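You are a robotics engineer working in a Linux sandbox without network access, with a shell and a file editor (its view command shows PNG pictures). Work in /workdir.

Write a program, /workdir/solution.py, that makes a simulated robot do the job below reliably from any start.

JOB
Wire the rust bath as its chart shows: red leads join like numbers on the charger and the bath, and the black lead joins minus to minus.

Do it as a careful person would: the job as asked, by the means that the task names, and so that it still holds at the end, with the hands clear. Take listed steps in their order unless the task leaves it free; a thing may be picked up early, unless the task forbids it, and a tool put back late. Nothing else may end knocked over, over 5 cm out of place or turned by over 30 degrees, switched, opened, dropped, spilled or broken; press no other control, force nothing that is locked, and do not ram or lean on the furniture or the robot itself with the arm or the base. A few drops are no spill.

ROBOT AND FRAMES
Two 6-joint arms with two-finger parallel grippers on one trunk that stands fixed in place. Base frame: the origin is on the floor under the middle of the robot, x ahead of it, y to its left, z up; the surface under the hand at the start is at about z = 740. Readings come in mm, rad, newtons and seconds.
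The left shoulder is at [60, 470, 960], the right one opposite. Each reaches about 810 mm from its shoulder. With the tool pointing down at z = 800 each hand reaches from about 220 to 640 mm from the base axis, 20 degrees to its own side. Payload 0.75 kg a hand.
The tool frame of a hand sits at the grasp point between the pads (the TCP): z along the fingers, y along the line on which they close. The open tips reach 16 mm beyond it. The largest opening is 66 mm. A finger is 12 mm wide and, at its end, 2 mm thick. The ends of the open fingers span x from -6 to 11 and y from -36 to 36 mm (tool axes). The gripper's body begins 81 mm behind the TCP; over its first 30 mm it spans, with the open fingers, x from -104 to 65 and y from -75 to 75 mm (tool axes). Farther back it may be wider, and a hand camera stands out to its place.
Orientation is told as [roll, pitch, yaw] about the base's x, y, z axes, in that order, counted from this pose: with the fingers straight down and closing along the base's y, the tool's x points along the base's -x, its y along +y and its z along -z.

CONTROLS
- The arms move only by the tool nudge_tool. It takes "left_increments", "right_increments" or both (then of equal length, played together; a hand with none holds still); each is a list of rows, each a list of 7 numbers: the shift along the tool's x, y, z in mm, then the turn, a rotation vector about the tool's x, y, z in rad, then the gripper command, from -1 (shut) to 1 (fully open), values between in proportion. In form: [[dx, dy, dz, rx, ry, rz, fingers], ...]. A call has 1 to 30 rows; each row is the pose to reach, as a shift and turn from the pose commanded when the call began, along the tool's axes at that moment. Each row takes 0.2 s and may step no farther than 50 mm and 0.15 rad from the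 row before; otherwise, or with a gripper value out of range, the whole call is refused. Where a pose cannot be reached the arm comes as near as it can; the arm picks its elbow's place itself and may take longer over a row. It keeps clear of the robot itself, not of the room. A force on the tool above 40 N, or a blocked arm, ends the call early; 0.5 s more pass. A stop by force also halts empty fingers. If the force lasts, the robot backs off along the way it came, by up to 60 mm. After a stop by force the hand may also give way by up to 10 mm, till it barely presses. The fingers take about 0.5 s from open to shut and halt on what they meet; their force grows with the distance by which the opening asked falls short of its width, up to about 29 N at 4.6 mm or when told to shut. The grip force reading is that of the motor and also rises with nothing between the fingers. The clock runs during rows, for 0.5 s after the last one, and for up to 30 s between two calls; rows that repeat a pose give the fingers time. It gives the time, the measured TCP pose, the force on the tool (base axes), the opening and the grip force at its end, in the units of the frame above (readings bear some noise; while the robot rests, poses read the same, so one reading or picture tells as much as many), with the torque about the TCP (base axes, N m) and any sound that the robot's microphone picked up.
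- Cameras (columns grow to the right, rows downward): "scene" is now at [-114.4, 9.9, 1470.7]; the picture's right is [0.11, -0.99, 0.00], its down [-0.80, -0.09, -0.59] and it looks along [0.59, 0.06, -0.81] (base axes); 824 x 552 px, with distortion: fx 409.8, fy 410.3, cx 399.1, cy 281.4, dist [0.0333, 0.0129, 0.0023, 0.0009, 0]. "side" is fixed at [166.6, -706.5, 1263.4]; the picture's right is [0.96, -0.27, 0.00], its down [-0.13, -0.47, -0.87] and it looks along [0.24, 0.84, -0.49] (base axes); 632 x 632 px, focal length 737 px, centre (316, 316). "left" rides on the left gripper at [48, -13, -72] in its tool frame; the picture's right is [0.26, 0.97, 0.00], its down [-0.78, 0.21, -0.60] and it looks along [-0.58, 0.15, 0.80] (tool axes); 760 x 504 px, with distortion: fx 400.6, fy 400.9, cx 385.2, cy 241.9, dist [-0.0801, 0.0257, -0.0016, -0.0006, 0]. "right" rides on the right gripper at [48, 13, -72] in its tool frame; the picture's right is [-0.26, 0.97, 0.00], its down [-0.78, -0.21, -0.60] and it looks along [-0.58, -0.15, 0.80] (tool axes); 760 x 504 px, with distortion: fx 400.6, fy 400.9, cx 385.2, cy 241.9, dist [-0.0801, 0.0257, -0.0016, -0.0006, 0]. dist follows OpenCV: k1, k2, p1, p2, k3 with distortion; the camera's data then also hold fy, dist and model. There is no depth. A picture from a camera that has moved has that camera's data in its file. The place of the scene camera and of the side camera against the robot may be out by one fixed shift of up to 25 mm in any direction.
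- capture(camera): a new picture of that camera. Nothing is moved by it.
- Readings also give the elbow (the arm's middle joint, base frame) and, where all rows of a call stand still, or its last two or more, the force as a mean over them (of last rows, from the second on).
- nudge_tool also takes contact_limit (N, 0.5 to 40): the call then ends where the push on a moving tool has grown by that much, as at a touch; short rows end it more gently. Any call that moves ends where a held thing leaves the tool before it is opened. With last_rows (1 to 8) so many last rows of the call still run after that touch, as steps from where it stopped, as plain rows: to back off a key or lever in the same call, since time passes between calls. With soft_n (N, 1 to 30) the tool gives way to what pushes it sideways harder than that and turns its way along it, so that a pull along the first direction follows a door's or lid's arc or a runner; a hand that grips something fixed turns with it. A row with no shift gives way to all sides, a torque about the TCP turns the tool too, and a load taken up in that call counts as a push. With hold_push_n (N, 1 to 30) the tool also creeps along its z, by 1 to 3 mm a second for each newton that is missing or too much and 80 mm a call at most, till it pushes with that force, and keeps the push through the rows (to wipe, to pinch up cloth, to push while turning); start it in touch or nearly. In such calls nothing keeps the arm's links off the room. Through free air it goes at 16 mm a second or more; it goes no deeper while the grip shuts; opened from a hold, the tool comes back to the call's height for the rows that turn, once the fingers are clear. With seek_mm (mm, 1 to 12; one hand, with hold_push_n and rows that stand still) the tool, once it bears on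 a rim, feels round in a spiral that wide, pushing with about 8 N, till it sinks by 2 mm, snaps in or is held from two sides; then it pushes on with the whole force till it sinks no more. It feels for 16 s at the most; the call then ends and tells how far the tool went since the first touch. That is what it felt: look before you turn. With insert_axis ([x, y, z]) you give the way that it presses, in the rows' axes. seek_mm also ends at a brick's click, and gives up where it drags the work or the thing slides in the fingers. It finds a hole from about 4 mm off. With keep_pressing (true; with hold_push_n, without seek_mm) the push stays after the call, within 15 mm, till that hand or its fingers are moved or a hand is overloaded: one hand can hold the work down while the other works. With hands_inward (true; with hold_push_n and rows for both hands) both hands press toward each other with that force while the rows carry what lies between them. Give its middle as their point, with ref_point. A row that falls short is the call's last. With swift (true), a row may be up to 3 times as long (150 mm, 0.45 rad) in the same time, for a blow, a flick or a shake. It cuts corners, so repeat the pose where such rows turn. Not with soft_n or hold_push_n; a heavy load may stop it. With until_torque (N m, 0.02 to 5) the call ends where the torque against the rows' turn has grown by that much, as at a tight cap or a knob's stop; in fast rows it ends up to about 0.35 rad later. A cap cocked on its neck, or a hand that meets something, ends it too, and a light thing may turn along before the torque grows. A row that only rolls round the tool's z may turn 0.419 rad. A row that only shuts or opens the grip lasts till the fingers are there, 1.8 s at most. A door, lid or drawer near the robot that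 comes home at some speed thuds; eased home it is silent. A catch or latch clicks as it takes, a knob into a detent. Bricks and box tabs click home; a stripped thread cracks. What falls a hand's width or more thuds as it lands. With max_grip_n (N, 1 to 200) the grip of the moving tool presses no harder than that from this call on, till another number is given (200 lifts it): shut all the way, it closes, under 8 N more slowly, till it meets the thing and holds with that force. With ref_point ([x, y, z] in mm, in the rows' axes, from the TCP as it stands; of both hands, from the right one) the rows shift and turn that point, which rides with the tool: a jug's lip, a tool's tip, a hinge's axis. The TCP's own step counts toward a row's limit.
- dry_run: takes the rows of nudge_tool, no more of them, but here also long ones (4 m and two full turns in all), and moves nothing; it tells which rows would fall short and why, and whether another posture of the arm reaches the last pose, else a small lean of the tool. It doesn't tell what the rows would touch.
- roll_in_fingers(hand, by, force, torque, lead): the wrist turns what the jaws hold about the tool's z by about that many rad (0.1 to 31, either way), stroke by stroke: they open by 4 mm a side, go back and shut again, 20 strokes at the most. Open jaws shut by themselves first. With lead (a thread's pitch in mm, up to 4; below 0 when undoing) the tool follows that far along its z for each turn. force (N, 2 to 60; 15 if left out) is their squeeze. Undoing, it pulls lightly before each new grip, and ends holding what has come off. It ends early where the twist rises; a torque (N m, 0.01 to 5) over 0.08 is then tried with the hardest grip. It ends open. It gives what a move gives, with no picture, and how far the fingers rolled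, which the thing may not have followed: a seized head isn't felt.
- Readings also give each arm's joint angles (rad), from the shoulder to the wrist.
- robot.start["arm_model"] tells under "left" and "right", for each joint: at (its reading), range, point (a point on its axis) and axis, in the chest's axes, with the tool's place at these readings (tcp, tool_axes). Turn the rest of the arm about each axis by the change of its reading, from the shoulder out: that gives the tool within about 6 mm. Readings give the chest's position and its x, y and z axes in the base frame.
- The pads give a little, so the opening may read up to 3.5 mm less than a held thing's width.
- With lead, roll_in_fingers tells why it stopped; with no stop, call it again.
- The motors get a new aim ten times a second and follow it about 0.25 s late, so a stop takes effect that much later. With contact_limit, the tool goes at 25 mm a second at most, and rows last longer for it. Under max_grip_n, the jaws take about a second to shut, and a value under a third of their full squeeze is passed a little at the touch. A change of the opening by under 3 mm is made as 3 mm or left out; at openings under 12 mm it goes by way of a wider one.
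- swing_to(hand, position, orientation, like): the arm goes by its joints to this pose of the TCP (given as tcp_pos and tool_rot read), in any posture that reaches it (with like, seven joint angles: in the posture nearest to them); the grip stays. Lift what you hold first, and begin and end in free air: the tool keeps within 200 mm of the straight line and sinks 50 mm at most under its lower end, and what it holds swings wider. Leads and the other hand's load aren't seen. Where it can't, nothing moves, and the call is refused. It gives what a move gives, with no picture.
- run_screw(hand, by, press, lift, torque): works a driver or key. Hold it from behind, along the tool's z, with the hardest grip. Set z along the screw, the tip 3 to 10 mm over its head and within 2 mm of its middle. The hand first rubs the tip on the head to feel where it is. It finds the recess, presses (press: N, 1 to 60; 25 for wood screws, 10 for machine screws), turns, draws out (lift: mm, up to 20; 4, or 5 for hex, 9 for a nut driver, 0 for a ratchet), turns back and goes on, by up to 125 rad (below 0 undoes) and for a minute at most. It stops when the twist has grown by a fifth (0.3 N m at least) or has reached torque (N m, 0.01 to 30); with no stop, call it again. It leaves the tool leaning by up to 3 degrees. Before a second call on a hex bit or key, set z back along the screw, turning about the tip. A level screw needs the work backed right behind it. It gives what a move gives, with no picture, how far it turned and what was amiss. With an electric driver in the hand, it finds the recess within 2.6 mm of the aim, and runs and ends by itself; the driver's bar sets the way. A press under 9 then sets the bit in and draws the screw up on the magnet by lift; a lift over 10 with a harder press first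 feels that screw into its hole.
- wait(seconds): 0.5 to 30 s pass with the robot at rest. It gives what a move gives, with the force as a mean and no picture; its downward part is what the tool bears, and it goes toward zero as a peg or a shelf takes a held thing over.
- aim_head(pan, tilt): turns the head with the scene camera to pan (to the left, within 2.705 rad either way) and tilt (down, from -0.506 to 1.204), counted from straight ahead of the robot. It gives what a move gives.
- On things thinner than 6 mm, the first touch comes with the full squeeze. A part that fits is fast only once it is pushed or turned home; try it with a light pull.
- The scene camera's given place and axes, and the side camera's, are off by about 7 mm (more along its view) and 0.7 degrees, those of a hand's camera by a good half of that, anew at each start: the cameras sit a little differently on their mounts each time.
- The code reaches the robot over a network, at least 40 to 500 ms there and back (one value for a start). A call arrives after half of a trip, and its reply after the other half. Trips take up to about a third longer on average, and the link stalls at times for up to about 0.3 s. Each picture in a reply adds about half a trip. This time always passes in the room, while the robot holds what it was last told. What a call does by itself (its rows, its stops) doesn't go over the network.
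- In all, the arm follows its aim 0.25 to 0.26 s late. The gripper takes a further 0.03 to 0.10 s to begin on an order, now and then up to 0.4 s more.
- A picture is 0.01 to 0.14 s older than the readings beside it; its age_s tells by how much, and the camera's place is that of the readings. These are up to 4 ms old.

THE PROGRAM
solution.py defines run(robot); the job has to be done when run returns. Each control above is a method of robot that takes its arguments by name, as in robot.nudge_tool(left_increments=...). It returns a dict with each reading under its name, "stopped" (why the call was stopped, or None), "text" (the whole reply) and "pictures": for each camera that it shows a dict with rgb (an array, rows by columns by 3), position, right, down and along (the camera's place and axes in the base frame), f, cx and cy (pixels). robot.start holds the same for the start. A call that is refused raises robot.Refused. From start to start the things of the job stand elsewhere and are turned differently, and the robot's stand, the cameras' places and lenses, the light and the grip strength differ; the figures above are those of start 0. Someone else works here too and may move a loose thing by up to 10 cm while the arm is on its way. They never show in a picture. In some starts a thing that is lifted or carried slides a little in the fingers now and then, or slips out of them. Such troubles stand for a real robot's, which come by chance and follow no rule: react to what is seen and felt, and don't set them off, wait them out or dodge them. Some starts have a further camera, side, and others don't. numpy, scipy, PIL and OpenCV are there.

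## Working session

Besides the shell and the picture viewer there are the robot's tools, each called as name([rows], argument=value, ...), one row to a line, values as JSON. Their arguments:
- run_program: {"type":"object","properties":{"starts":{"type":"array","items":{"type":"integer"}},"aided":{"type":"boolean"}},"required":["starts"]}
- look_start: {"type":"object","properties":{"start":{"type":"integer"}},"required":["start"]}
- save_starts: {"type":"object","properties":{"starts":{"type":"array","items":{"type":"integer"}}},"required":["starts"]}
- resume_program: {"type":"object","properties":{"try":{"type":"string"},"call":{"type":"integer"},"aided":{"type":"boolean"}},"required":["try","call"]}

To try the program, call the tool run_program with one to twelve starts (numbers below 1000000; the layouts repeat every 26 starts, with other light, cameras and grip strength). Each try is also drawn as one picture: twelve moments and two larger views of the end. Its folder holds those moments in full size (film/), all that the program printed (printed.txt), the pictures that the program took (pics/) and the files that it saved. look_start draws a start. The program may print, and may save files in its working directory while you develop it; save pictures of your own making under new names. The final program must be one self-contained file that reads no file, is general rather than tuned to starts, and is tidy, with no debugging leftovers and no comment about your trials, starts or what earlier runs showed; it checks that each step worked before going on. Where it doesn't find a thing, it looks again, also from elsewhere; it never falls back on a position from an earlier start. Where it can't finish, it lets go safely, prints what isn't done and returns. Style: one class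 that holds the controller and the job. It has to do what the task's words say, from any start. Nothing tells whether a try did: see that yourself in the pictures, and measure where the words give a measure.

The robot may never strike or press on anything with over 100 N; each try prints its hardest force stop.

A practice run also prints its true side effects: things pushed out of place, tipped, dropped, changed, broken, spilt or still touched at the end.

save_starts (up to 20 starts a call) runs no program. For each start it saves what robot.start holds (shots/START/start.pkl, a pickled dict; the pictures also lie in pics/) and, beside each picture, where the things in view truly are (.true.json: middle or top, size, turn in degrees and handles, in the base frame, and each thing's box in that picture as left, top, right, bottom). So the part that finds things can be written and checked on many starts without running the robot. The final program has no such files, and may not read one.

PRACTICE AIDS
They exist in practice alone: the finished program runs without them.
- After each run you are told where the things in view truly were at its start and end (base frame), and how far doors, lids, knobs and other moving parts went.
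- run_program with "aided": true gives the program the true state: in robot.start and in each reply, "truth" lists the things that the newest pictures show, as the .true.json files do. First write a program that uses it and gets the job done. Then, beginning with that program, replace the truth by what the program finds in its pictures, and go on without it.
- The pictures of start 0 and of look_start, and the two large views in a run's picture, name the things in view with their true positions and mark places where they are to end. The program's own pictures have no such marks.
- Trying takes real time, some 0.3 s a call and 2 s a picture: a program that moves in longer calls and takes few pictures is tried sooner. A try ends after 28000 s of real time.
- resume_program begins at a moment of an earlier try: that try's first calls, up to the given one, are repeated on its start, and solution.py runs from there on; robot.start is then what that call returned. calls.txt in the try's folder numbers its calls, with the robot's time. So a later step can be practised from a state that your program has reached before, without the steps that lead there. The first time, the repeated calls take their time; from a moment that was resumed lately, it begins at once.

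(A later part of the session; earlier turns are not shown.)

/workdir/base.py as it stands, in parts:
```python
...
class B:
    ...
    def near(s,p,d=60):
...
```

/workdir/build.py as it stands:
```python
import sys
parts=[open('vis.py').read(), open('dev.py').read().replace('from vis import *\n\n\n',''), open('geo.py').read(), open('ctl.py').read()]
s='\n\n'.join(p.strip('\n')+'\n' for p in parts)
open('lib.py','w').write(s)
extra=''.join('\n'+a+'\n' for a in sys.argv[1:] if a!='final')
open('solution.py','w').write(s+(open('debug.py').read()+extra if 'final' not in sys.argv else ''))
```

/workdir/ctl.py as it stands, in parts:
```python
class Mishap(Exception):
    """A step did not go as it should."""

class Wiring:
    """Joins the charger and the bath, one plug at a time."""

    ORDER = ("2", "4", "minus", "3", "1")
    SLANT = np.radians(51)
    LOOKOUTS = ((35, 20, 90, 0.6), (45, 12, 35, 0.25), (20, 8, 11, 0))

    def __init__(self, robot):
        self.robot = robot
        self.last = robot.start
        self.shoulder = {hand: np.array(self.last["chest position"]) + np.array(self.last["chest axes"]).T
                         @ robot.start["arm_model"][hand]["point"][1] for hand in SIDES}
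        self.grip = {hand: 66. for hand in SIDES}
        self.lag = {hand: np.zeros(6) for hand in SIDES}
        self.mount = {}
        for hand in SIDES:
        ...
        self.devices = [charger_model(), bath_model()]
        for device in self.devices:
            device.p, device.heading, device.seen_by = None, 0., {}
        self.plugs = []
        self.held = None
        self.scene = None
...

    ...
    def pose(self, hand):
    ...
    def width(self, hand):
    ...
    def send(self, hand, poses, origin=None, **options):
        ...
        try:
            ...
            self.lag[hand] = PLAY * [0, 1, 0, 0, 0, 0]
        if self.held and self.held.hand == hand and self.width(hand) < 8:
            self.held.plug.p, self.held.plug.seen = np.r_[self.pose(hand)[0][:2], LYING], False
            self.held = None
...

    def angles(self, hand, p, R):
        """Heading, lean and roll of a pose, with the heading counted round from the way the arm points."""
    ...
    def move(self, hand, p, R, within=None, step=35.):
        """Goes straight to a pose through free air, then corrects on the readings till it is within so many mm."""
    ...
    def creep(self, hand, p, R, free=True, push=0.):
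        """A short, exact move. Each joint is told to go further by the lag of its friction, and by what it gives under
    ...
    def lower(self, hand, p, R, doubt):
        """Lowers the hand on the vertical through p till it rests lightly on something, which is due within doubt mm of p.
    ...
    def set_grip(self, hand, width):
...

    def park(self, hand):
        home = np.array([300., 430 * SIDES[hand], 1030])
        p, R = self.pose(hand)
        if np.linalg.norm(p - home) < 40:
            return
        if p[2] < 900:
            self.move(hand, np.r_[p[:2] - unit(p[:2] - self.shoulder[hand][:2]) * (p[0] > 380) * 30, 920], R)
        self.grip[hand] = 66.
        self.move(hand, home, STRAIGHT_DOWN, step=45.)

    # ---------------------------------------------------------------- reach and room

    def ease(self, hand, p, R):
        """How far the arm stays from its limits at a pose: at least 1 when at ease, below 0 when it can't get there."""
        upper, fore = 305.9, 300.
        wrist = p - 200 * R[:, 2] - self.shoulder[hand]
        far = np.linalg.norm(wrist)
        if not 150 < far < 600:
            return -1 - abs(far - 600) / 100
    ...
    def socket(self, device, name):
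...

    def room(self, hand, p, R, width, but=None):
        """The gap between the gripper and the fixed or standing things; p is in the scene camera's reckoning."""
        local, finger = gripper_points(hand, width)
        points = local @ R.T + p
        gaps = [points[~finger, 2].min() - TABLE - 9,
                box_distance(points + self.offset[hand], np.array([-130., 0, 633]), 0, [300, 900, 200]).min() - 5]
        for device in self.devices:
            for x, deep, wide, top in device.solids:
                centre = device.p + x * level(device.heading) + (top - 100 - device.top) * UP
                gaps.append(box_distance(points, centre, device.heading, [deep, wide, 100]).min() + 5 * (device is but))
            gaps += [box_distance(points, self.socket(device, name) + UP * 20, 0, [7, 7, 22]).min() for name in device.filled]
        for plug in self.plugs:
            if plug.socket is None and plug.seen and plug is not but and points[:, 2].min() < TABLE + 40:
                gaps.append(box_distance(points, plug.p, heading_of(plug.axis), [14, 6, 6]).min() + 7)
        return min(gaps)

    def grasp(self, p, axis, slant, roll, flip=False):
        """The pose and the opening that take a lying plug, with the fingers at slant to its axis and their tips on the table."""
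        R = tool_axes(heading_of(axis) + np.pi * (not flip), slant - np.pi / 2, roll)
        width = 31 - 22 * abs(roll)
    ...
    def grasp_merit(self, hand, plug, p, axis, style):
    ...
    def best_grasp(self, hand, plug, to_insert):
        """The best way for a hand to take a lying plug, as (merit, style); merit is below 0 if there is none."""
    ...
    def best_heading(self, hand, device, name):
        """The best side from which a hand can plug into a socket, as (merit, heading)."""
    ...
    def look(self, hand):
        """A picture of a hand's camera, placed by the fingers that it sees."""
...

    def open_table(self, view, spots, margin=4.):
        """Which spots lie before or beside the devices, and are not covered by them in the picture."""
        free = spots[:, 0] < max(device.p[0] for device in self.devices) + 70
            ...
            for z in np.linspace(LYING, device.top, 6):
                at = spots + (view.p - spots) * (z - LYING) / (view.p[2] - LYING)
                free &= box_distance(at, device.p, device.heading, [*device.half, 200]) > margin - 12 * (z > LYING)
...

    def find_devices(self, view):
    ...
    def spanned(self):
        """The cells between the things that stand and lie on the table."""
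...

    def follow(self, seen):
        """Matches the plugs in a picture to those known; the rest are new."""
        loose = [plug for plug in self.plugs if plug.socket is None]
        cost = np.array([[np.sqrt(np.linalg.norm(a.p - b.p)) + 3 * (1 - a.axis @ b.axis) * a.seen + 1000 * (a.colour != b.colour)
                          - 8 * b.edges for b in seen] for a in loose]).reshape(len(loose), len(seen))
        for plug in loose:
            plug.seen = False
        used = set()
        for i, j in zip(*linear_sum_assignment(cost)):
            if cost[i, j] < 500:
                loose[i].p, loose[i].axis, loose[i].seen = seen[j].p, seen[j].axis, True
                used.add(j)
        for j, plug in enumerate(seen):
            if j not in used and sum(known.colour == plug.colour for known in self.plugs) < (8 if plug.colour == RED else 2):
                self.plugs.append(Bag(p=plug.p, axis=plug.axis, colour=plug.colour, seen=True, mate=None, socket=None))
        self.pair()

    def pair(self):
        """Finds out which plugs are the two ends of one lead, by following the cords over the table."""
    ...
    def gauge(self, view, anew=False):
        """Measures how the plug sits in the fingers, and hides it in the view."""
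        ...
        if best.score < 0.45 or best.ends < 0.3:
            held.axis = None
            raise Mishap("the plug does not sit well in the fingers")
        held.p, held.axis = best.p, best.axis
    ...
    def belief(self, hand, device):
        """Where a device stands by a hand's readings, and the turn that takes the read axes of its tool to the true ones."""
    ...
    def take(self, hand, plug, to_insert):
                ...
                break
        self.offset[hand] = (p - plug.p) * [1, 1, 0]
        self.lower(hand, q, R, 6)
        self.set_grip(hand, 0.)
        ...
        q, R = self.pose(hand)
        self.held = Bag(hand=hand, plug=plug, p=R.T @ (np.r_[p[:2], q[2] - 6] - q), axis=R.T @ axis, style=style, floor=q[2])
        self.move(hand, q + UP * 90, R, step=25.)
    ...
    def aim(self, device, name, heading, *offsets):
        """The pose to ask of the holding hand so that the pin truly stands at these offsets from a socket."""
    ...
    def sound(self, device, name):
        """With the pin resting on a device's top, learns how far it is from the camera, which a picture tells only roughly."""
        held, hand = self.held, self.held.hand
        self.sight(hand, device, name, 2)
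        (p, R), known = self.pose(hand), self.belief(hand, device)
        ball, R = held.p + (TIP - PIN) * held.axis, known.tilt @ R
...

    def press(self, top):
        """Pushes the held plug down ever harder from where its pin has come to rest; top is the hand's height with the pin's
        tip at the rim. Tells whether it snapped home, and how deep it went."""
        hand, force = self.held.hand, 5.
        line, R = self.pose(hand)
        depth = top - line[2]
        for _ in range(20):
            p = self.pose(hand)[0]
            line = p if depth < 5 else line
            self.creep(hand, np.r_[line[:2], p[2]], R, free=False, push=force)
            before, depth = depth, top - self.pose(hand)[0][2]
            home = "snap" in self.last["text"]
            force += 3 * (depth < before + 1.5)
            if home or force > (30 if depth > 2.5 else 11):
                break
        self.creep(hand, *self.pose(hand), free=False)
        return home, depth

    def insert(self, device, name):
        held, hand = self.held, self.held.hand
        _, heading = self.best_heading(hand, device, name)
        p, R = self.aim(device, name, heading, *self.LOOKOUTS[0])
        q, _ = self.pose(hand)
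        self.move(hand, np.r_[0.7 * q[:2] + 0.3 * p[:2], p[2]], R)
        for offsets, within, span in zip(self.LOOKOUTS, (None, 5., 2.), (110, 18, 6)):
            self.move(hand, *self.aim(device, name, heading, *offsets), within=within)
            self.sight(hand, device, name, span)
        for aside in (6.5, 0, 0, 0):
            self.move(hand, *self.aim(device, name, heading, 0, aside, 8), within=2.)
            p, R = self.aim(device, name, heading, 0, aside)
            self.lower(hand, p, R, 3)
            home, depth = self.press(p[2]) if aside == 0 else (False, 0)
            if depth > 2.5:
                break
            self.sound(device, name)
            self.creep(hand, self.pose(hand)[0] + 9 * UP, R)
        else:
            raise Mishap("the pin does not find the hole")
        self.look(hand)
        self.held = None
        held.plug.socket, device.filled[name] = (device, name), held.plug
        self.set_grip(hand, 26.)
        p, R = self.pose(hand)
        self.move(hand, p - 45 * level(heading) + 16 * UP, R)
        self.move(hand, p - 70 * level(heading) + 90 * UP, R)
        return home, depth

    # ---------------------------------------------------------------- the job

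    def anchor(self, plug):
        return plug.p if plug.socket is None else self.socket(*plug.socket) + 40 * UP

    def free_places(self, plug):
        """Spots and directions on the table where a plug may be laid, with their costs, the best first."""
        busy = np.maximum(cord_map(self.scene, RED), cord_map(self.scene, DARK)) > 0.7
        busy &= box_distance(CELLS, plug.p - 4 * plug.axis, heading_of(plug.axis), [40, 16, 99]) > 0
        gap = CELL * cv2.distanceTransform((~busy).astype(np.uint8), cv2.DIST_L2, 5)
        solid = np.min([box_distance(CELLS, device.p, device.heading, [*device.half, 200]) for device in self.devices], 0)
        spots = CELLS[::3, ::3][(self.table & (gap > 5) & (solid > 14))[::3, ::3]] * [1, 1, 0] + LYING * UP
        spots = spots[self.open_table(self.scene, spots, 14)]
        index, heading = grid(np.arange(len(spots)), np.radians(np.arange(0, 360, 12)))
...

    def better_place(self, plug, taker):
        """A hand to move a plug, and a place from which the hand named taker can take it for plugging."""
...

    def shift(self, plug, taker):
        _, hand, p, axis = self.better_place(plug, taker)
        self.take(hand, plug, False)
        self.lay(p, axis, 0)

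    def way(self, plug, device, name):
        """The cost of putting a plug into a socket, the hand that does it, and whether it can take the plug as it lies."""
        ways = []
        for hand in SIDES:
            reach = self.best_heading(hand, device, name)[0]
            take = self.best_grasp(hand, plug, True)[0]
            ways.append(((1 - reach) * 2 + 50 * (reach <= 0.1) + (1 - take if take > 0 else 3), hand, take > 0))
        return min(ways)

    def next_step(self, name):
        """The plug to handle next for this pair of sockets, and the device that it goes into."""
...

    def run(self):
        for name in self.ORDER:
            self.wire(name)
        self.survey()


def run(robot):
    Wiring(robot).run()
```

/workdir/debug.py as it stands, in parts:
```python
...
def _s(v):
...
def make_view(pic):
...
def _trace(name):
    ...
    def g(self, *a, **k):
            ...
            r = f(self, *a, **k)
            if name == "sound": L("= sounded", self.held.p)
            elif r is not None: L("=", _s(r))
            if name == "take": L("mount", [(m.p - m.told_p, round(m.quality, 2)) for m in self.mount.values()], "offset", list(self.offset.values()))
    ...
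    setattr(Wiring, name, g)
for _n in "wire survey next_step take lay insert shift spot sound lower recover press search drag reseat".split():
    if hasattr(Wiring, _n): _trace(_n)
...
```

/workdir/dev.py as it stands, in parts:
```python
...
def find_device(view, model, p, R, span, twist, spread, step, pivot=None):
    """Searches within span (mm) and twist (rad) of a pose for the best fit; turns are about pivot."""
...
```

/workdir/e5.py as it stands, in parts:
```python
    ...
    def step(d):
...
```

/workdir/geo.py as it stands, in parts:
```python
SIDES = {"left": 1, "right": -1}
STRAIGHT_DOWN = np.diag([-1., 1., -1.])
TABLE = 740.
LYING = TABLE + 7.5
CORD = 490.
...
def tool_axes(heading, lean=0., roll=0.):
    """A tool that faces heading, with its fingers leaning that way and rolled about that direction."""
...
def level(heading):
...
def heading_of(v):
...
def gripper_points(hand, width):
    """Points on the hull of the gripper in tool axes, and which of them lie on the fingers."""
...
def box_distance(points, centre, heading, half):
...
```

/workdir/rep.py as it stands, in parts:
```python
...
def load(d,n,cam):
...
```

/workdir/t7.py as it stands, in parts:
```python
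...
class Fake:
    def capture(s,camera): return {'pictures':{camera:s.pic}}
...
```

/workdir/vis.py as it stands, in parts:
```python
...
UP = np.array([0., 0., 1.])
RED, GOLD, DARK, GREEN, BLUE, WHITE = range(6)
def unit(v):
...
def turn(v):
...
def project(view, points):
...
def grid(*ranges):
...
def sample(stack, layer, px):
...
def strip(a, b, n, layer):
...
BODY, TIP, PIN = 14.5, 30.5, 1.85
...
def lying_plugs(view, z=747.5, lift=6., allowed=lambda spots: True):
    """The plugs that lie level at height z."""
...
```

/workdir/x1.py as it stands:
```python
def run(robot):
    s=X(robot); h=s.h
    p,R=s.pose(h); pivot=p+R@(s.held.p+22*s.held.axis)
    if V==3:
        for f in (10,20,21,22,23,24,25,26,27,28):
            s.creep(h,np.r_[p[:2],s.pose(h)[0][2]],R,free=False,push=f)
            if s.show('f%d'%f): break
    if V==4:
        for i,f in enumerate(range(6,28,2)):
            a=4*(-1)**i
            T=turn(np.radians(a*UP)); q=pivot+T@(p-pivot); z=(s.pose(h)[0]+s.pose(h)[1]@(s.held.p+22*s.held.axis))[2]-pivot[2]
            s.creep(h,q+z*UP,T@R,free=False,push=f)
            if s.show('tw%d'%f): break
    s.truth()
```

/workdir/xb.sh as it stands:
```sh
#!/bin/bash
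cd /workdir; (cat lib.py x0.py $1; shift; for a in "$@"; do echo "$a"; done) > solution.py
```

View /workdir/v/a.png

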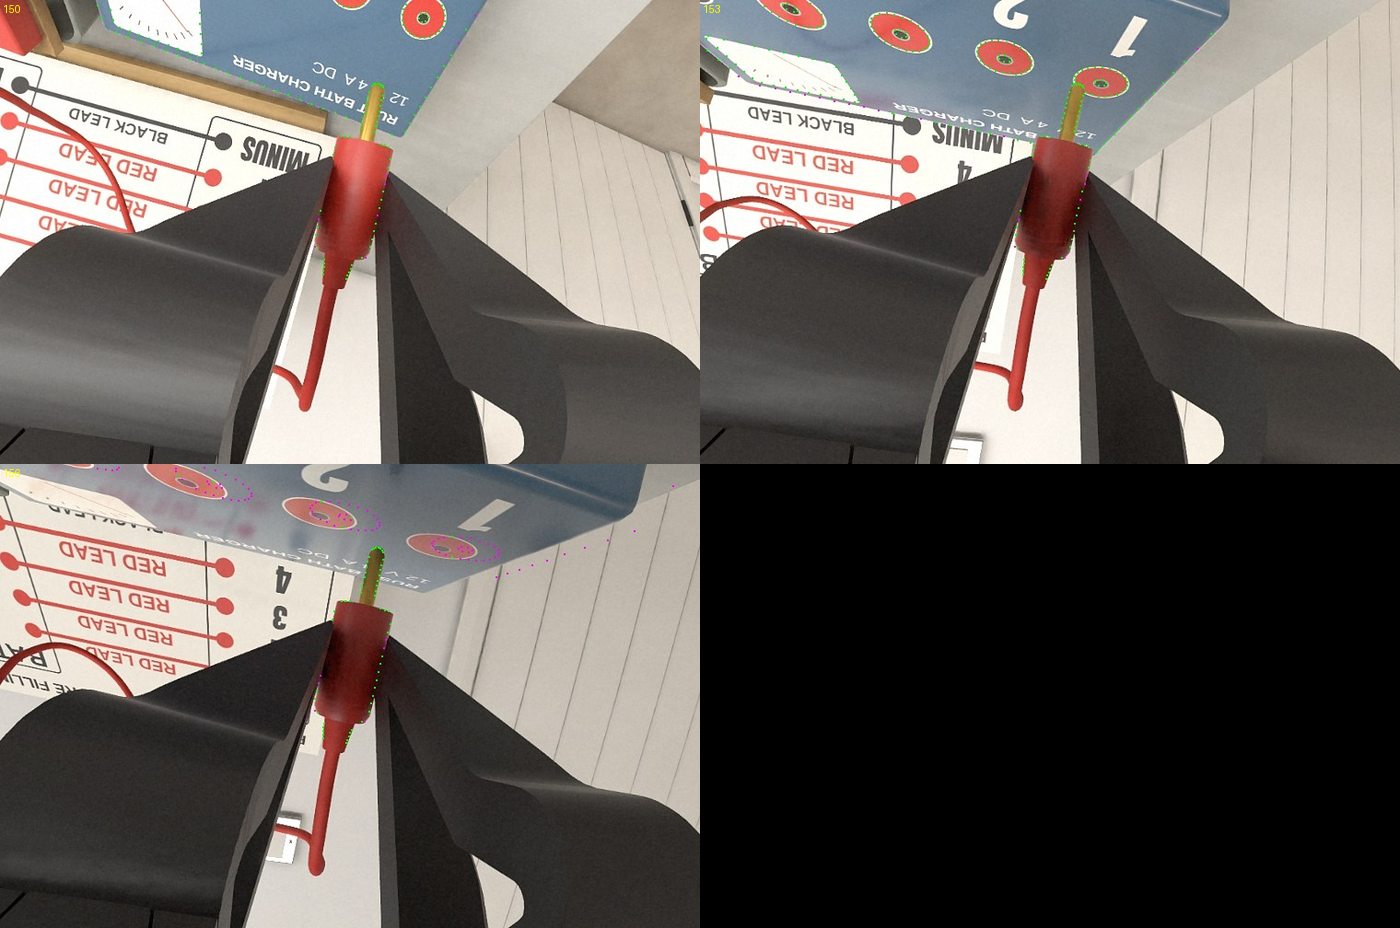

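```bash
cd /workdir
cp ctl.py ctl_v2.py; sed -n 298,312p ctl.py; python3 - <<'EOF'
import pickle
L=pickle.load(open('layouts.pkl','rb')); print(type(L)); 
k=list(L)[0] if isinstance(L,dict) else 0
print(L[k])
EOF
```

```text
                          - 8 * b.edges for b in seen] for a in loose]).reshape(len(loose), len(seen))
        for plug in loose:
            plug.seen = False
        used = set()
        for i, j in zip(*linear_sum_assignment(cost)):
            if cost[i, j] < 500:
                loose[i].p, loose[i].axis, loose[i].seen = seen[j].p, seen[j].axis, True
                used.add(j)
        for j, plug in enumerate(seen):
            if j not in used and sum(known.colour == plug.colour for known in self.plugs) < (8 if plug.colour == RED else 2):
                self.plugs.append(Bag(p=plug.p, axis=plug.axis, colour=plug.colour, seen=True, mate=None, socket=None))
        self.pair()

    def pair(self):
        """Finds out which plugs are the two ends of one lead, by following the cords over the table."""
<class 'dict'>
({'grey rust bath': {'name': 'grey rust bath', 'centre': [516.0, -92.0, 793.0], 'size': [244.0, 168.0, 106.0], 'yaw': -90.0, 'tilt': 0, 'foot_top_z': [740.0, 846.0], 'box': [16, 136, 279, 327]}}, [(225.0, -239.0), (233.0, 299.0), (269.0, 327.0), (276.0, -211.0), (316.0, 275.0), (322.0, -263.0), (352.0, -242.0), (352.0, 296.0), (406.0, -204.0), (427.0, 333.0)])
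```

View /workdir/runs/017_start0/o343.jpg

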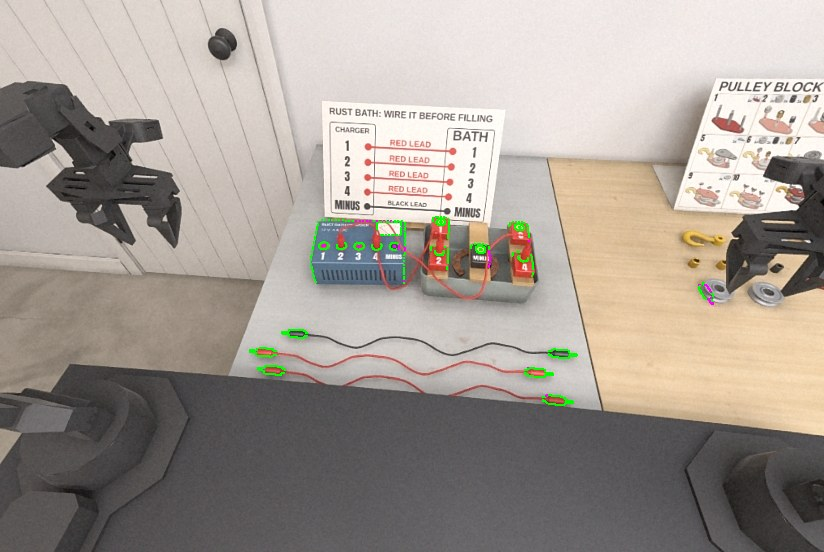

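```bash
cd /workdir && python3 - <<'EOF'
import re
s=open('ctl.py').read()
def put(name,new,after=None):
    """replace method name (or insert after another)"""
    global s
    m=re.search(r'^    def %s\(.*?(?=^    def |^    # ---|^\ndef run|\Z)'%(after or name),s,re.S|re.M)
    assert m,name
    new=new.strip('\n')+'\n\n' if new else ''
    s=s[:m.end()]+new+s[m.end():] if after else s[:m.start()]+new+s[m.end():]
put('path','''
    def path(self, hand, start, goal, step):
        """Poses from start to goal: in a straight line, or bowed toward the shoulder where the arm's reach asks for it."""
        a, b = self.angles(hand, *start), self.angles(hand, *goal)
        inward = level(heading_of(self.shoulder[hand] - (start[0] + goal[0]) / 2))
        enough = min(0.25, self.ease(hand, *start), self.ease(hand, *goal)) - 0.1
        paths = []
        for bow in (0, 30, 60, 90, 120):
            n = int(max((np.linalg.norm(goal[0] - start[0]) + 3 * bow) / step, np.linalg.norm(b - a) / 0.115)) + 1
            poses = [(start[0] + k * (goal[0] - start[0]) + bow * np.sin(np.pi * k) * inward, tool_axes(*(a + k * (b - a))))
                     for k in np.arange(1, n + 1) / n]
            paths.append((min(self.ease(hand, *pose) for pose in poses) - bow / 300, poses))
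            if paths[-1][0] + bow / 300 >= enough:
                break
        return max(paths, key=lambda path: path[0])[1]
''')
put('park','''
    def park(self, hand):
        home = np.array([300., 430 * SIDES[hand], 1030])
        p, R = self.pose(hand)
        if np.linalg.norm(p - home) < 40:
            return
        try:
            if p[2] < 930:
                self.move(hand, np.r_[p[:2] - unit(p[:2] - self.shoulder[hand][:2]) * (p[0] > 380) * 30, 950], R)
            self.grip[hand] = 66.
            self.move(hand, home, STRAIGHT_DOWN, step=45.)
        except Mishap:
            try:
                self.last = self.robot.swing_to(hand=hand, position=home.tolist(), orientation=[0., 0., 0.],
                                                like=list(self.robot.start[hand + "_joint angles"]))
            except self.robot.Refused as refusal:
                raise Mishap(f"the {hand} arm can't get clear: {refusal}")
''')
put('room','''
    def room(self, hand, p, R, width, but=None):
        """The gap between the gripper and the fixed or standing things; p is in the scene camera's reckoning."""
        local, finger = gripper_points(hand, width)
        points = local @ R.T + p
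        chart = np.array([max(device.p[0] for device in self.devices) + 210, 0, 850])
        gaps = [points[~finger, 2].min() - TABLE - 9, box_distance(points, chart, 0, [100, 900, 180]).min(),
                box_distance(points + self.offset[hand], np.array([-130., 0, 633]), 0, [300, 900, 200]).min() - 5]
        for device in self.devices:
            for x, deep, wide, top in device.solids:
                centre = device.p + x * level(device.heading) + (top - 100 - device.top) * UP
                spare = 5 if device is but else 14 * finger * (but is not None and but in self.plugs and but.p[2] > top)
                gaps.append((box_distance(points, centre, device.heading, [deep, wide, 100]) + spare).min())
            gaps += [box_distance(points, self.socket(device, name) + UP * 20, 0, [7, 7, 22]).min() for name in device.filled]
        for plug in self.plugs:
            if plug.socket is None and plug.seen and plug is not but and points[:, 2].min() < plug.p[2] + 33:
                gaps.append(box_distance(points, plug.p, heading_of(plug.axis), [14, 6, 6]).min() + 7)
        return min(gaps)
''')
put('survey','''
    def loose_plugs(self, view, lift, shift=np.zeros(3)):
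        """The plugs that lie on the table or on the charger; shift is where the view's camera takes the scene camera's origin to be."""
        charger, eye = self.devices[0], view.p - shift
        seen = lying_plugs(view, LYING, lift, lambda spots: self.open_table(eye, spots - shift))
        seen += lying_plugs(view, charger.top + 7.5, lift, lambda spots: box_distance(spots - shift, charger.p, charger.heading, [*charger.half, 99]) < 0)
        return [plug for plug in seen if plug.edges > 0.55 and plug.paint > 0.22]

    def stands(self, device, name):
        """How clearly the scene picture shows the plug standing in a socket, from 0 to 1."""
        at, colour = self.socket(device, name), device.filled[name].colour
        across = unit(np.cross(at - self.scene.p, UP))
        return min(sample(self.scene.paint, colour, project(self.scene, at + up[:, None] * UP + aside[:, None] * across)).mean()
                   for up, aside in (grid(heights, (-4, -2, 0, 2, 4)) for heights in ((2, 4, 6), (15, 18, 21))))

    def survey(self):
        """With the hands out of the way, finds the devices and the loose plugs, and checks the plugged ones."""
        for hand in sorted(SIDES, key=lambda hand: self.pose(hand)[0][2]):
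            self.park(hand)
        if self.scene is None:
            self.last = self.robot.aim_head(pan=0.1, tilt=0.9)
        self.scene = make_view(self.robot.capture(camera="scene")["pictures"]["scene"])
        self.find_devices(self.scene)
        for plug in self.plugs:
            plug.seen = False
            if plug.socket and self.stands(*plug.socket) < 0.2:
                print(f"the plug is out of socket {plug.socket[1]} of the {plug.socket[0].name}")
                del plug.socket[0].filled[plug.socket[1]]
                plug.p, plug.socket = self.socket(*plug.socket), None
        self.follow(self.loose_plugs(self.scene, 0.5))
        self.table |= self.spanned()
''')
put('follow','''
    def follow(self, seen):
        """Matches the plugs in a picture to those that are missing; the rest are new."""
        loose = [plug for plug in self.plugs if plug.socket is None and not plug.seen]
        cost = np.array([[np.sqrt(np.linalg.norm(a.p - b.p)) + 3 * (1 - a.axis @ b.axis) + 1000 * (a.colour != b.colour)
                          - 8 * b.edges for b in seen] for a in loose]).reshape(len(loose), len(seen))
        used = set()
        for i, j in zip(*linear_sum_assignment(cost)):
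            if cost[i, j] < 500:
                loose[i].p, loose[i].axis, loose[i].seen = seen[j].p, seen[j].axis, True
                used.add(j)
        for j, plug in enumerate(seen):
            if j not in used and sum(known.colour == plug.colour for known in self.plugs) < (8 if plug.colour == RED else 2):
                self.plugs.append(Thing(p=plug.p, axis=plug.axis, colour=plug.colour, seen=True, mate=None, socket=None))
        self.pair()
''')
put('spot','''
    def match(self, hand, seen):
        """Tells which of the known plugs each one in a hand's picture is (or None), by the pattern that they make."""
        known = [plug for plug in self.plugs if plug.socket is None and plug.seen]
        best = (0., [None] * len(seen))
        for shift in [a.p - b.p for a in seen for b in known if a.colour == b.colour]:
            off = np.linalg.norm((shift - self.offset[hand])[:2])
            gaps = np.array([[np.linalg.norm((a.p - b.p - shift)[:2]) + 99 * (a.colour != b.colour) + 20 * (1 - a.axis @ b.axis)
                              for b in known] for a in seen])
            merit = np.maximum(1 - gaps.min(1) / 18, 0).sum() + 0.5 - off / 40
            if off < 60 and merit > best[0]:
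                best = (merit, [known[gap.argmin()] if gap.min() < 14 else None for gap in gaps])
        return best[1]

    def spot(self, hand, plug):
        """Finds a plug in the picture of a hand above it."""
        seen = [other for other in lying_plugs(self.look(hand), plug.p[2]) if other.edges > 0.62 and other.paint > 0.2]
        for other, known in zip(seen, self.match(hand, seen)):
            if known is plug:
                return other.p, other.axis
        raise Mishap("the plug is not where it was")

    def viewpoint(self, spot):
        """The merit, the hand and the pose for a look at a spot of the table from nearly straight above."""
        views = []
        for hand in SIDES:
            for aside, lean in zip(*grid(np.arange(-1.5, 1.6, 0.5), (-0.45, -0.2, 0.05))):
                R = tool_axes(heading_of(spot - self.shoulder[hand]) + aside, lean)
                p = spot - R @ [-72, 0, 190]
                merit = min(1, self.ease(hand, p + self.offset[hand], R), (self.room(hand, p, R, 66) - 25) / 20)
                views.append((merit * (0.5 - lean - 0.15 * abs(aside)), hand, p + self.offset[hand], R))
        return max(views, key=lambda view: view[0])

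    def search(self, near, found):
        """Looks over the table with the hands' cameras, from near outward, till found() holds."""
        middle = np.mean([device.p for device in self.devices], 0)
        spots = np.stack(grid((200, middle[0] - 150, middle[0]), middle[1] + np.arange(-300, 301, 200), [LYING]), 1)
        for spot in [np.r_[near[:2], LYING], *sorted(spots, key=lambda spot: np.linalg.norm(spot - near))]:
            merit, hand, p, R = self.viewpoint(spot)
            if merit <= 0:
                continue
            self.park(next(other for other in SIDES if other != hand))
            self.move(hand, np.r_[p[:2], max(p[2], 980)], R)
            self.move(hand, p, R)
            seen = self.loose_plugs(self.look(hand), 6., self.offset[hand])
            new = [plug for plug, known in zip(seen, self.match(hand, seen)) if known is None]
            for plug in new:
                plug.p = np.r_[(plug.p - self.offset[hand])[:2], LYING if plug.p[2] < 790 else self.devices[0].top + 7.5]
            self.follow(new)
            if found():
                return self.park(hand)
        raise Mishap("a plug is nowhere to be seen")
''')
put('sight','''
    def sight(self, hand, device, name, *spans):
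        """Finds a device in a hand's picture, within the least of these spans (mm) that holds it. Its top is level, which
        tells how the hand truly stands."""
        view = self.look(hand)
        if self.held:
            self.gauge(view)
        known = self.belief(hand, device)
        view.p, view.R = view.tcp + known.tilt @ (view.p - view.tcp), known.tilt @ view.R
        upright, fits = turn(UP * device.heading), []
        for span in spans:
            spread = np.repeat([10, .06], 3) * min(1, span / 25)
            fits.append(find_device(view, device, known.p, upright, span, 0.15 * (span > 20), spread, min(6., 1 + span / 5), view.tcp))
            if fits[-1].score > 0.45:
                break
        found = max(fits, key=lambda fit: fit.score)
        if found.score < 0.3 and found.discs[name] < 14:
            raise Mishap(f"the {hand} hand does not see the {device.name}")
        wrong = upright @ found.R.T
        device.seen_by[hand] = Bag(p=view.tcp + wrong @ (found.p - view.tcp), tilt=wrong @ known.tilt)
''')
put('lay','''
    def lay(self, p, axis, doubt):
        """Lays the held plug on the table, which it is due to touch within doubt mm."""
        held, hand = self.held, self.held.hand
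        q, R, _ = self.grasp(p + self.offset[hand], axis, held.style[0], 0, held.style[2])
        here = self.pose(hand)[0]
        if here[2] > q[2] + 120:
            self.move(hand, np.r_[q[:2] - 30 * unit(q[:2] - self.shoulder[hand][:2]), min(here[2], 930)], R)
        self.move(hand, q + UP * 90, R)
        self.move(hand, q + UP * (doubt + 13), R, within=3.)
        self.lower(hand, q, R, doubt)
        held.plug.p, held.plug.axis = p, axis
        self.held = None
        self.set_grip(hand, 30.)
        self.move(hand, self.pose(hand)[0] + UP * 60, R)
''')
put('press','''
    def press(self, top):
        """Pushes the held plug down ever harder from where its pin has come to rest, twisting it to and fro once it is in the
        hole; top is the hand's height with the pin's tip at the rim. Tells whether it snapped home, and how deep it went."""
        hand, tip, force = self.held.hand, self.held.p + TIP * self.held.axis, 5.
        p, R = self.pose(hand)
        line, depth = p + R @ tip, top - p[2]
        for side in (1, -1) * 12:
            (p, Q), home = self.pose(hand), self.held.home
            at = p + Q @ tip
            line = at if depth < 5 else line
            Q = turn(UP * 0.07 * side * (depth > 5 and not home)) @ R
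            self.creep(hand, np.r_[line[:2], at[2]] - Q @ tip, Q, free=False, push=force)
            before, depth = depth, top - self.pose(hand)[0][2]
            force += 2.5 * (depth < before + 1.5 and not self.held.home)
            if home or force > (26 if depth > 2.5 else 10) or np.linalg.norm(self.last[hand + "_force"]) > 34:
                break
        self.creep(hand, *self.pose(hand), free=False)
        return depth

    def gap(self, device, name):
        """How far the held plug's face stands above the top of a device, by a new picture."""
        held, hand = self.held, self.held.hand
        self.sight(hand, device, name, 2, 6)
        (p, R), known = self.pose(hand), self.belief(hand, device)
        return (p + known.tilt @ R @ (held.p + BODY * held.axis) - known.p)[2]
''')
put('insert','''
    def insert(self, device, name):
        held, hand = self.held, self.held.hand
        _, heading = self.best_heading(hand, device, name)
        p, R = self.aim(device, name, heading, *self.LOOKOUTS[0])
        rising = [np.r_[(p + k * (self.pose(hand)[0] - p))[:2], p[2]] for k in (0.7, 0.5, 0.3)]
        self.move(hand, next((q for q in rising if self.ease(hand, q, R) > 0.3), p), R)
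        for offsets, within, spans in zip(self.LOOKOUTS, (None, 5., 2.), ((110,), (18, 30), (6, 15))):
            self.move(hand, *self.aim(device, name, heading, *offsets), within=within)
            self.sight(hand, device, name, *spans)
        for aside in (6.5, 0, 0, 0):
            self.move(hand, *self.aim(device, name, heading, 0, aside, 8), within=2.)
            p, R = self.aim(device, name, heading, 0, aside)
            self.lower(hand, p, R, 3)
            if aside == 0 and self.press(p[2]) > 2.5:
                break
            self.sound(device, name)
            self.creep(hand, self.pose(hand)[0] + 9 * UP, R)
        else:
            raise Mishap("the pin does not find the hole")
        self.gap(device, name)
        for _ in range(2):
            if not held.home:
                self.regrip(4)
                self.press(p[2] + 4)
        if not held.home:
            raise Mishap("the plug does not go home")
        self.held = None
        held.plug.socket, device.filled[name] = (device, name), held.plug
        self.set_grip(hand, 26.)
        p, R = self.pose(hand)
        self.move(hand, p - 45 * level(heading) + 16 * UP, R)
        self.move(hand, p - 70 * level(heading) + 90 * UP, R)

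    def regrip(self, rise):
        """Takes the plug, which stands in its socket, anew and so many mm higher."""
        hand = self.held.hand
        self.set_grip(hand, 22.)
        p, R = self.pose(hand)
        self.move(hand, p + rise * UP, R, within=1.5)
        self.held.p = self.held.p + (self.pose(hand)[0] - p)[2] * self.held.axis
        self.set_grip(hand, 0.)
''')
put('better_place','''
    def better_place(self, plug, taker, ways):
        """One of the hands in ways (each with its best grasp), and a place to which it can move a plug so that the hand
        named taker can take it for plugging."""
        best = (np.inf,)
        for p, axis, cost in self.free_places(plug):
            if cost > best[0]:
                break
            merit = self.grasp_merit(taker, plug, p, axis, (self.SLANT, 0, False))
            for hand, (own, (slant, _, flip)) in ways.items():
                if merit > 0.45 and own > 0 and self.grasp_merit(hand, plug, p, axis, (slant, 0, flip)) > 0.45:
                    best = min(best, (cost + 1 - merit + 1 - own, hand, p, axis), key=lambda way: way[0])
        if len(best) == 1:
            raise Mishap("there is no way to move the plug to a better place")
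        return best[1:]
''')
put('shift','''
    def shift(self, plug, taker):
        hand, p, axis = self.better_place(plug, taker, {hand: self.best_grasp(hand, plug, False) for hand in SIDES})
        self.take(hand, plug, False)
        self.lay(p, axis, 12)

    def put_back(self):
        """After a mishap, lays down the plug that a hand still holds."""
        held, hand = self.held, self.held.hand
        p, R = self.pose(hand)
        if p[2] < 940:
            self.move(hand, p + 30 * UP, R)
            self.move(hand, np.r_[p[:2] - 30 * unit(p[:2] - self.shoulder[hand][:2]), min(p[2] + 90, 970)], R)
        self.lay(*self.better_place(held.plug, hand, {hand: (1, held.style)})[1:], 28)
''')
put('next_step','''
    def whole_leads(self, name):
        """One plug of each known lead that lies loose and has the colour for these sockets."""
        return [plug for plug in self.plugs if plug.colour == (DARK if name == "minus" else RED)
                and plug.socket is None and plug.mate and plug.mate.socket is None]

    def next_step(self, name):
        """The plug to handle next for this pair of sockets, and the device that it goes into."""
        empty = [device for device in self.devices if name not in device.filled]
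        if len(empty) == 1:
            return next(device.filled[name] for device in self.devices if name in device.filled).mate, empty[0]
        if not self.whole_leads(name):
            for device in self.devices:
                self.search(np.array([200, device.p[1] * 1.5, LYING]), lambda: self.whole_leads(name))
                break
        far = max(self.whole_leads(name), key=lambda plug: plug.p[0] + plug.mate.p[0])
        steps = []
        for plug in (far, far.mate):
            for device, other in (empty, empty[::-1]):
                carry, pull = (np.linalg.norm(self.socket(device, name) - end.p) for end in (plug, plug.mate))
                steps.append((self.way(plug, device, name)[0] + self.way(plug.mate, other, name)[0] + max(pull - CORD + 110, 0) / 60
                              + carry / 150 + 5 * (not plug.seen), plug, device))
        return min(steps, key=lambda step: step[0])[1:]
''')
put('wire','''
    def advance(self, name):
        """Takes the next step with the lead for these sockets: plugs in one end, or lays it ready."""
        plug, device = self.next_step(name)
        if not plug.seen:
            self.search(plug.p, lambda: plug.seen)
        _, hand, ready = self.way(plug, device, name)
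        if ready:
            self.take(hand, plug, True)
            self.insert(device, name)
        else:
            self.shift(plug, hand)

    def recover(self):
        """Leaves both hands empty."""
        for _ in range(2):
            try:
                if self.held:
                    self.put_back()
            except Mishap as mishap:
                print(mishap)
        self.held = None
        for hand in SIDES:
            if self.grip[hand] < 20:
                self.set_grip(hand, 30.)

    def unwired(self):
        return [name for name in self.ORDER if any(name not in device.filled for device in self.devices)]
''')
put('run','''
    def run(self):
        tries = dict.fromkeys(self.ORDER, 14)
        name = self.ORDER[0]
        while name and sum(tries.values()) > 0:
            try:
                tries[name] -= 1
                self.survey()
                name = next((name for name in self.unwired() if tries[name] > 0), None)
                if name:
                    self.advance(name)
            except Mishap as mishap:
                print(f"lead {name}: {mishap}")
                self.recover()
        print("not wired: " + ", ".join(self.unwired()) if self.unwired() else "all five leads are plugged in")
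''')
s=s.replace('''    def open_table(self, view, spots, margin=4.):
        """Which spots lie before or beside the devices, and are not covered by them in the picture."""''','''    def open_table(self, eye, spots, margin=4.):
        """Which spots lie before or beside the devices, and are not covered by them as seen from eye."""''')
s=s.replace("at = spots + (view.p - spots) * (z - LYING) / (view.p[2] - LYING)","at = spots + (eye - spots) * (z - LYING) / (eye[2] - LYING)")
s=s.replace("self.open_table(self.scene, spots, 14)","self.open_table(self.scene.p, spots, 14)")
s=s.replace("self.sight(hand, device, name, 2)\n","self.sight(hand, device, name, 2, 6)\n")
s=s.replace("axis=R.T @ axis, style=style, floor=q[2])","axis=R.T @ axis, style=style, home=False)")
s=s.replace('''        if self.held and self.held.hand == hand and self.width(hand) < 8:
''','''        if self.held and "snap" in self.last["text"]:
            self.held.home = True
        if self.held and self.held.hand == hand and self.width(hand) < 8 and not self.held.home:
''')
s=s.replace('''            held.axis = None
''','')
s=s.replace('''        self.offset[hand] = (p - plug.p) * [1, 1, 0]
''','''        for other in SIDES:
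            if other == hand or not self.offset[other].any():
                self.offset[other] = (p - plug.p) * [1, 1, 0]
''')
s=s.replace('''class Wiring:
''','''class Thing(Bag):
    """A plug or a device; two are equal only if they are the same."""
    __eq__, __hash__ = object.__eq__, object.__hash__


class Wiring:
''')
s=s.replace('''            for device in self.devices:
                self.search(np.array([200, device.p[1] * 1.5, LYING]), lambda: self.whole_leads(name))
                break
''','''            self.search(np.array([200, self.devices[0].p[1] + 130, LYING]), lambda: self.whole_leads(name))
''')
s=s.replace("spare = 5 if device is but else 14 * finger * (but is not None and but in self.plugs and but.p[2] > top)","spare = 5 if device is but else 14 * finger * any(plug is but and plug.p[2] > top for plug in self.plugs)")
s=s.replace('''class Thing(Bag):
    """A plug or a device; two are equal only if they are the same."""
    __eq__, __hash__ = object.__eq__, object.__hash__


''','').replace("Thing(","Bag(")
s=s.replace("    Wiring(robot).run()","    Wiring(robot).run()")
open('ctl.py','w').write(s)
d=open('debug.py').read()
d=d.replace('"wire survey next_step take lay insert shift spot sound lower recover press search drag reseat"','"advance survey next_step take lay insert shift spot sound lower recover press search gap regrip put_back sweep"')
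d=d.replace('''            if name == "sound": L("= sounded", self.held.p)''','''            if name == "sound": L("= sounded", self.held.p)
            elif name == "survey": L("= stands", " ".join("%s%s:%.2f" % (d.name[0], n, self.stands(d, n)) for d in self.devices for n in d.filled), "loose", [_s(p) + "?" * (not p.seen) for p in self.plugs if not p.socket])''')
open('debug.py','w').write(d)
EOF
cat > edit.py <<'EOF'
import re
class Src:
    def __init__(s,f='ctl.py'): s.f=f; s.s=open(f).read()
    def put(s,name,new,after=None):
        m=re.search(r'^    def %s\(.*?(?=^    def |^    # ---|^\ndef run|\Z)'%(after or name),s.s,re.S|re.M)
        assert m,name
        new=new.strip('\n')+'\n\n' if new else ''
        s.s=s.s[:m.end()]+new+s.s[m.end():] if after else s.s[:m.start()]+new+s.s[m.end():]
    def rep(s,a,b,n=1):
        assert s.s.count(a)>=1,a
        assert n==0 or s.s.count(a)==n,(s.s.count(a),a)
        s.s=s.s.replace(a,b)
    def save(s): open(s.f,'w').write(s.s)
EOF
python3 build.py && python3 -c "import lib" && tail -30 ctl.py
```

```text
                if self.held:
                    self.put_back()
            except Mishap as mishap:
                print(mishap)
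        self.held = None
        for hand in SIDES:
            if self.grip[hand] < 20:
                self.set_grip(hand, 30.)

    def unwired(self):
        return [name for name in self.ORDER if any(name not in device.filled for device in self.devices)]

    def run(self):
        tries = dict.fromkeys(self.ORDER, 14)
        name = self.ORDER[0]
        while name and sum(tries.values()) > 0:
            try:
                tries[name] -= 1
                self.survey()
                name = next((name for name in self.unwired() if tries[name] > 0), None)
                if name:
                    self.advance(name)
            except Mishap as mishap:
                print(f"lead {name}: {mishap}")
                self.recover()
        print("not wired: " + ", ".join(self.unwired()) if self.unwired() else "all five leads are plugged in")


def run(robot):
    Wiring(robot).run()
```

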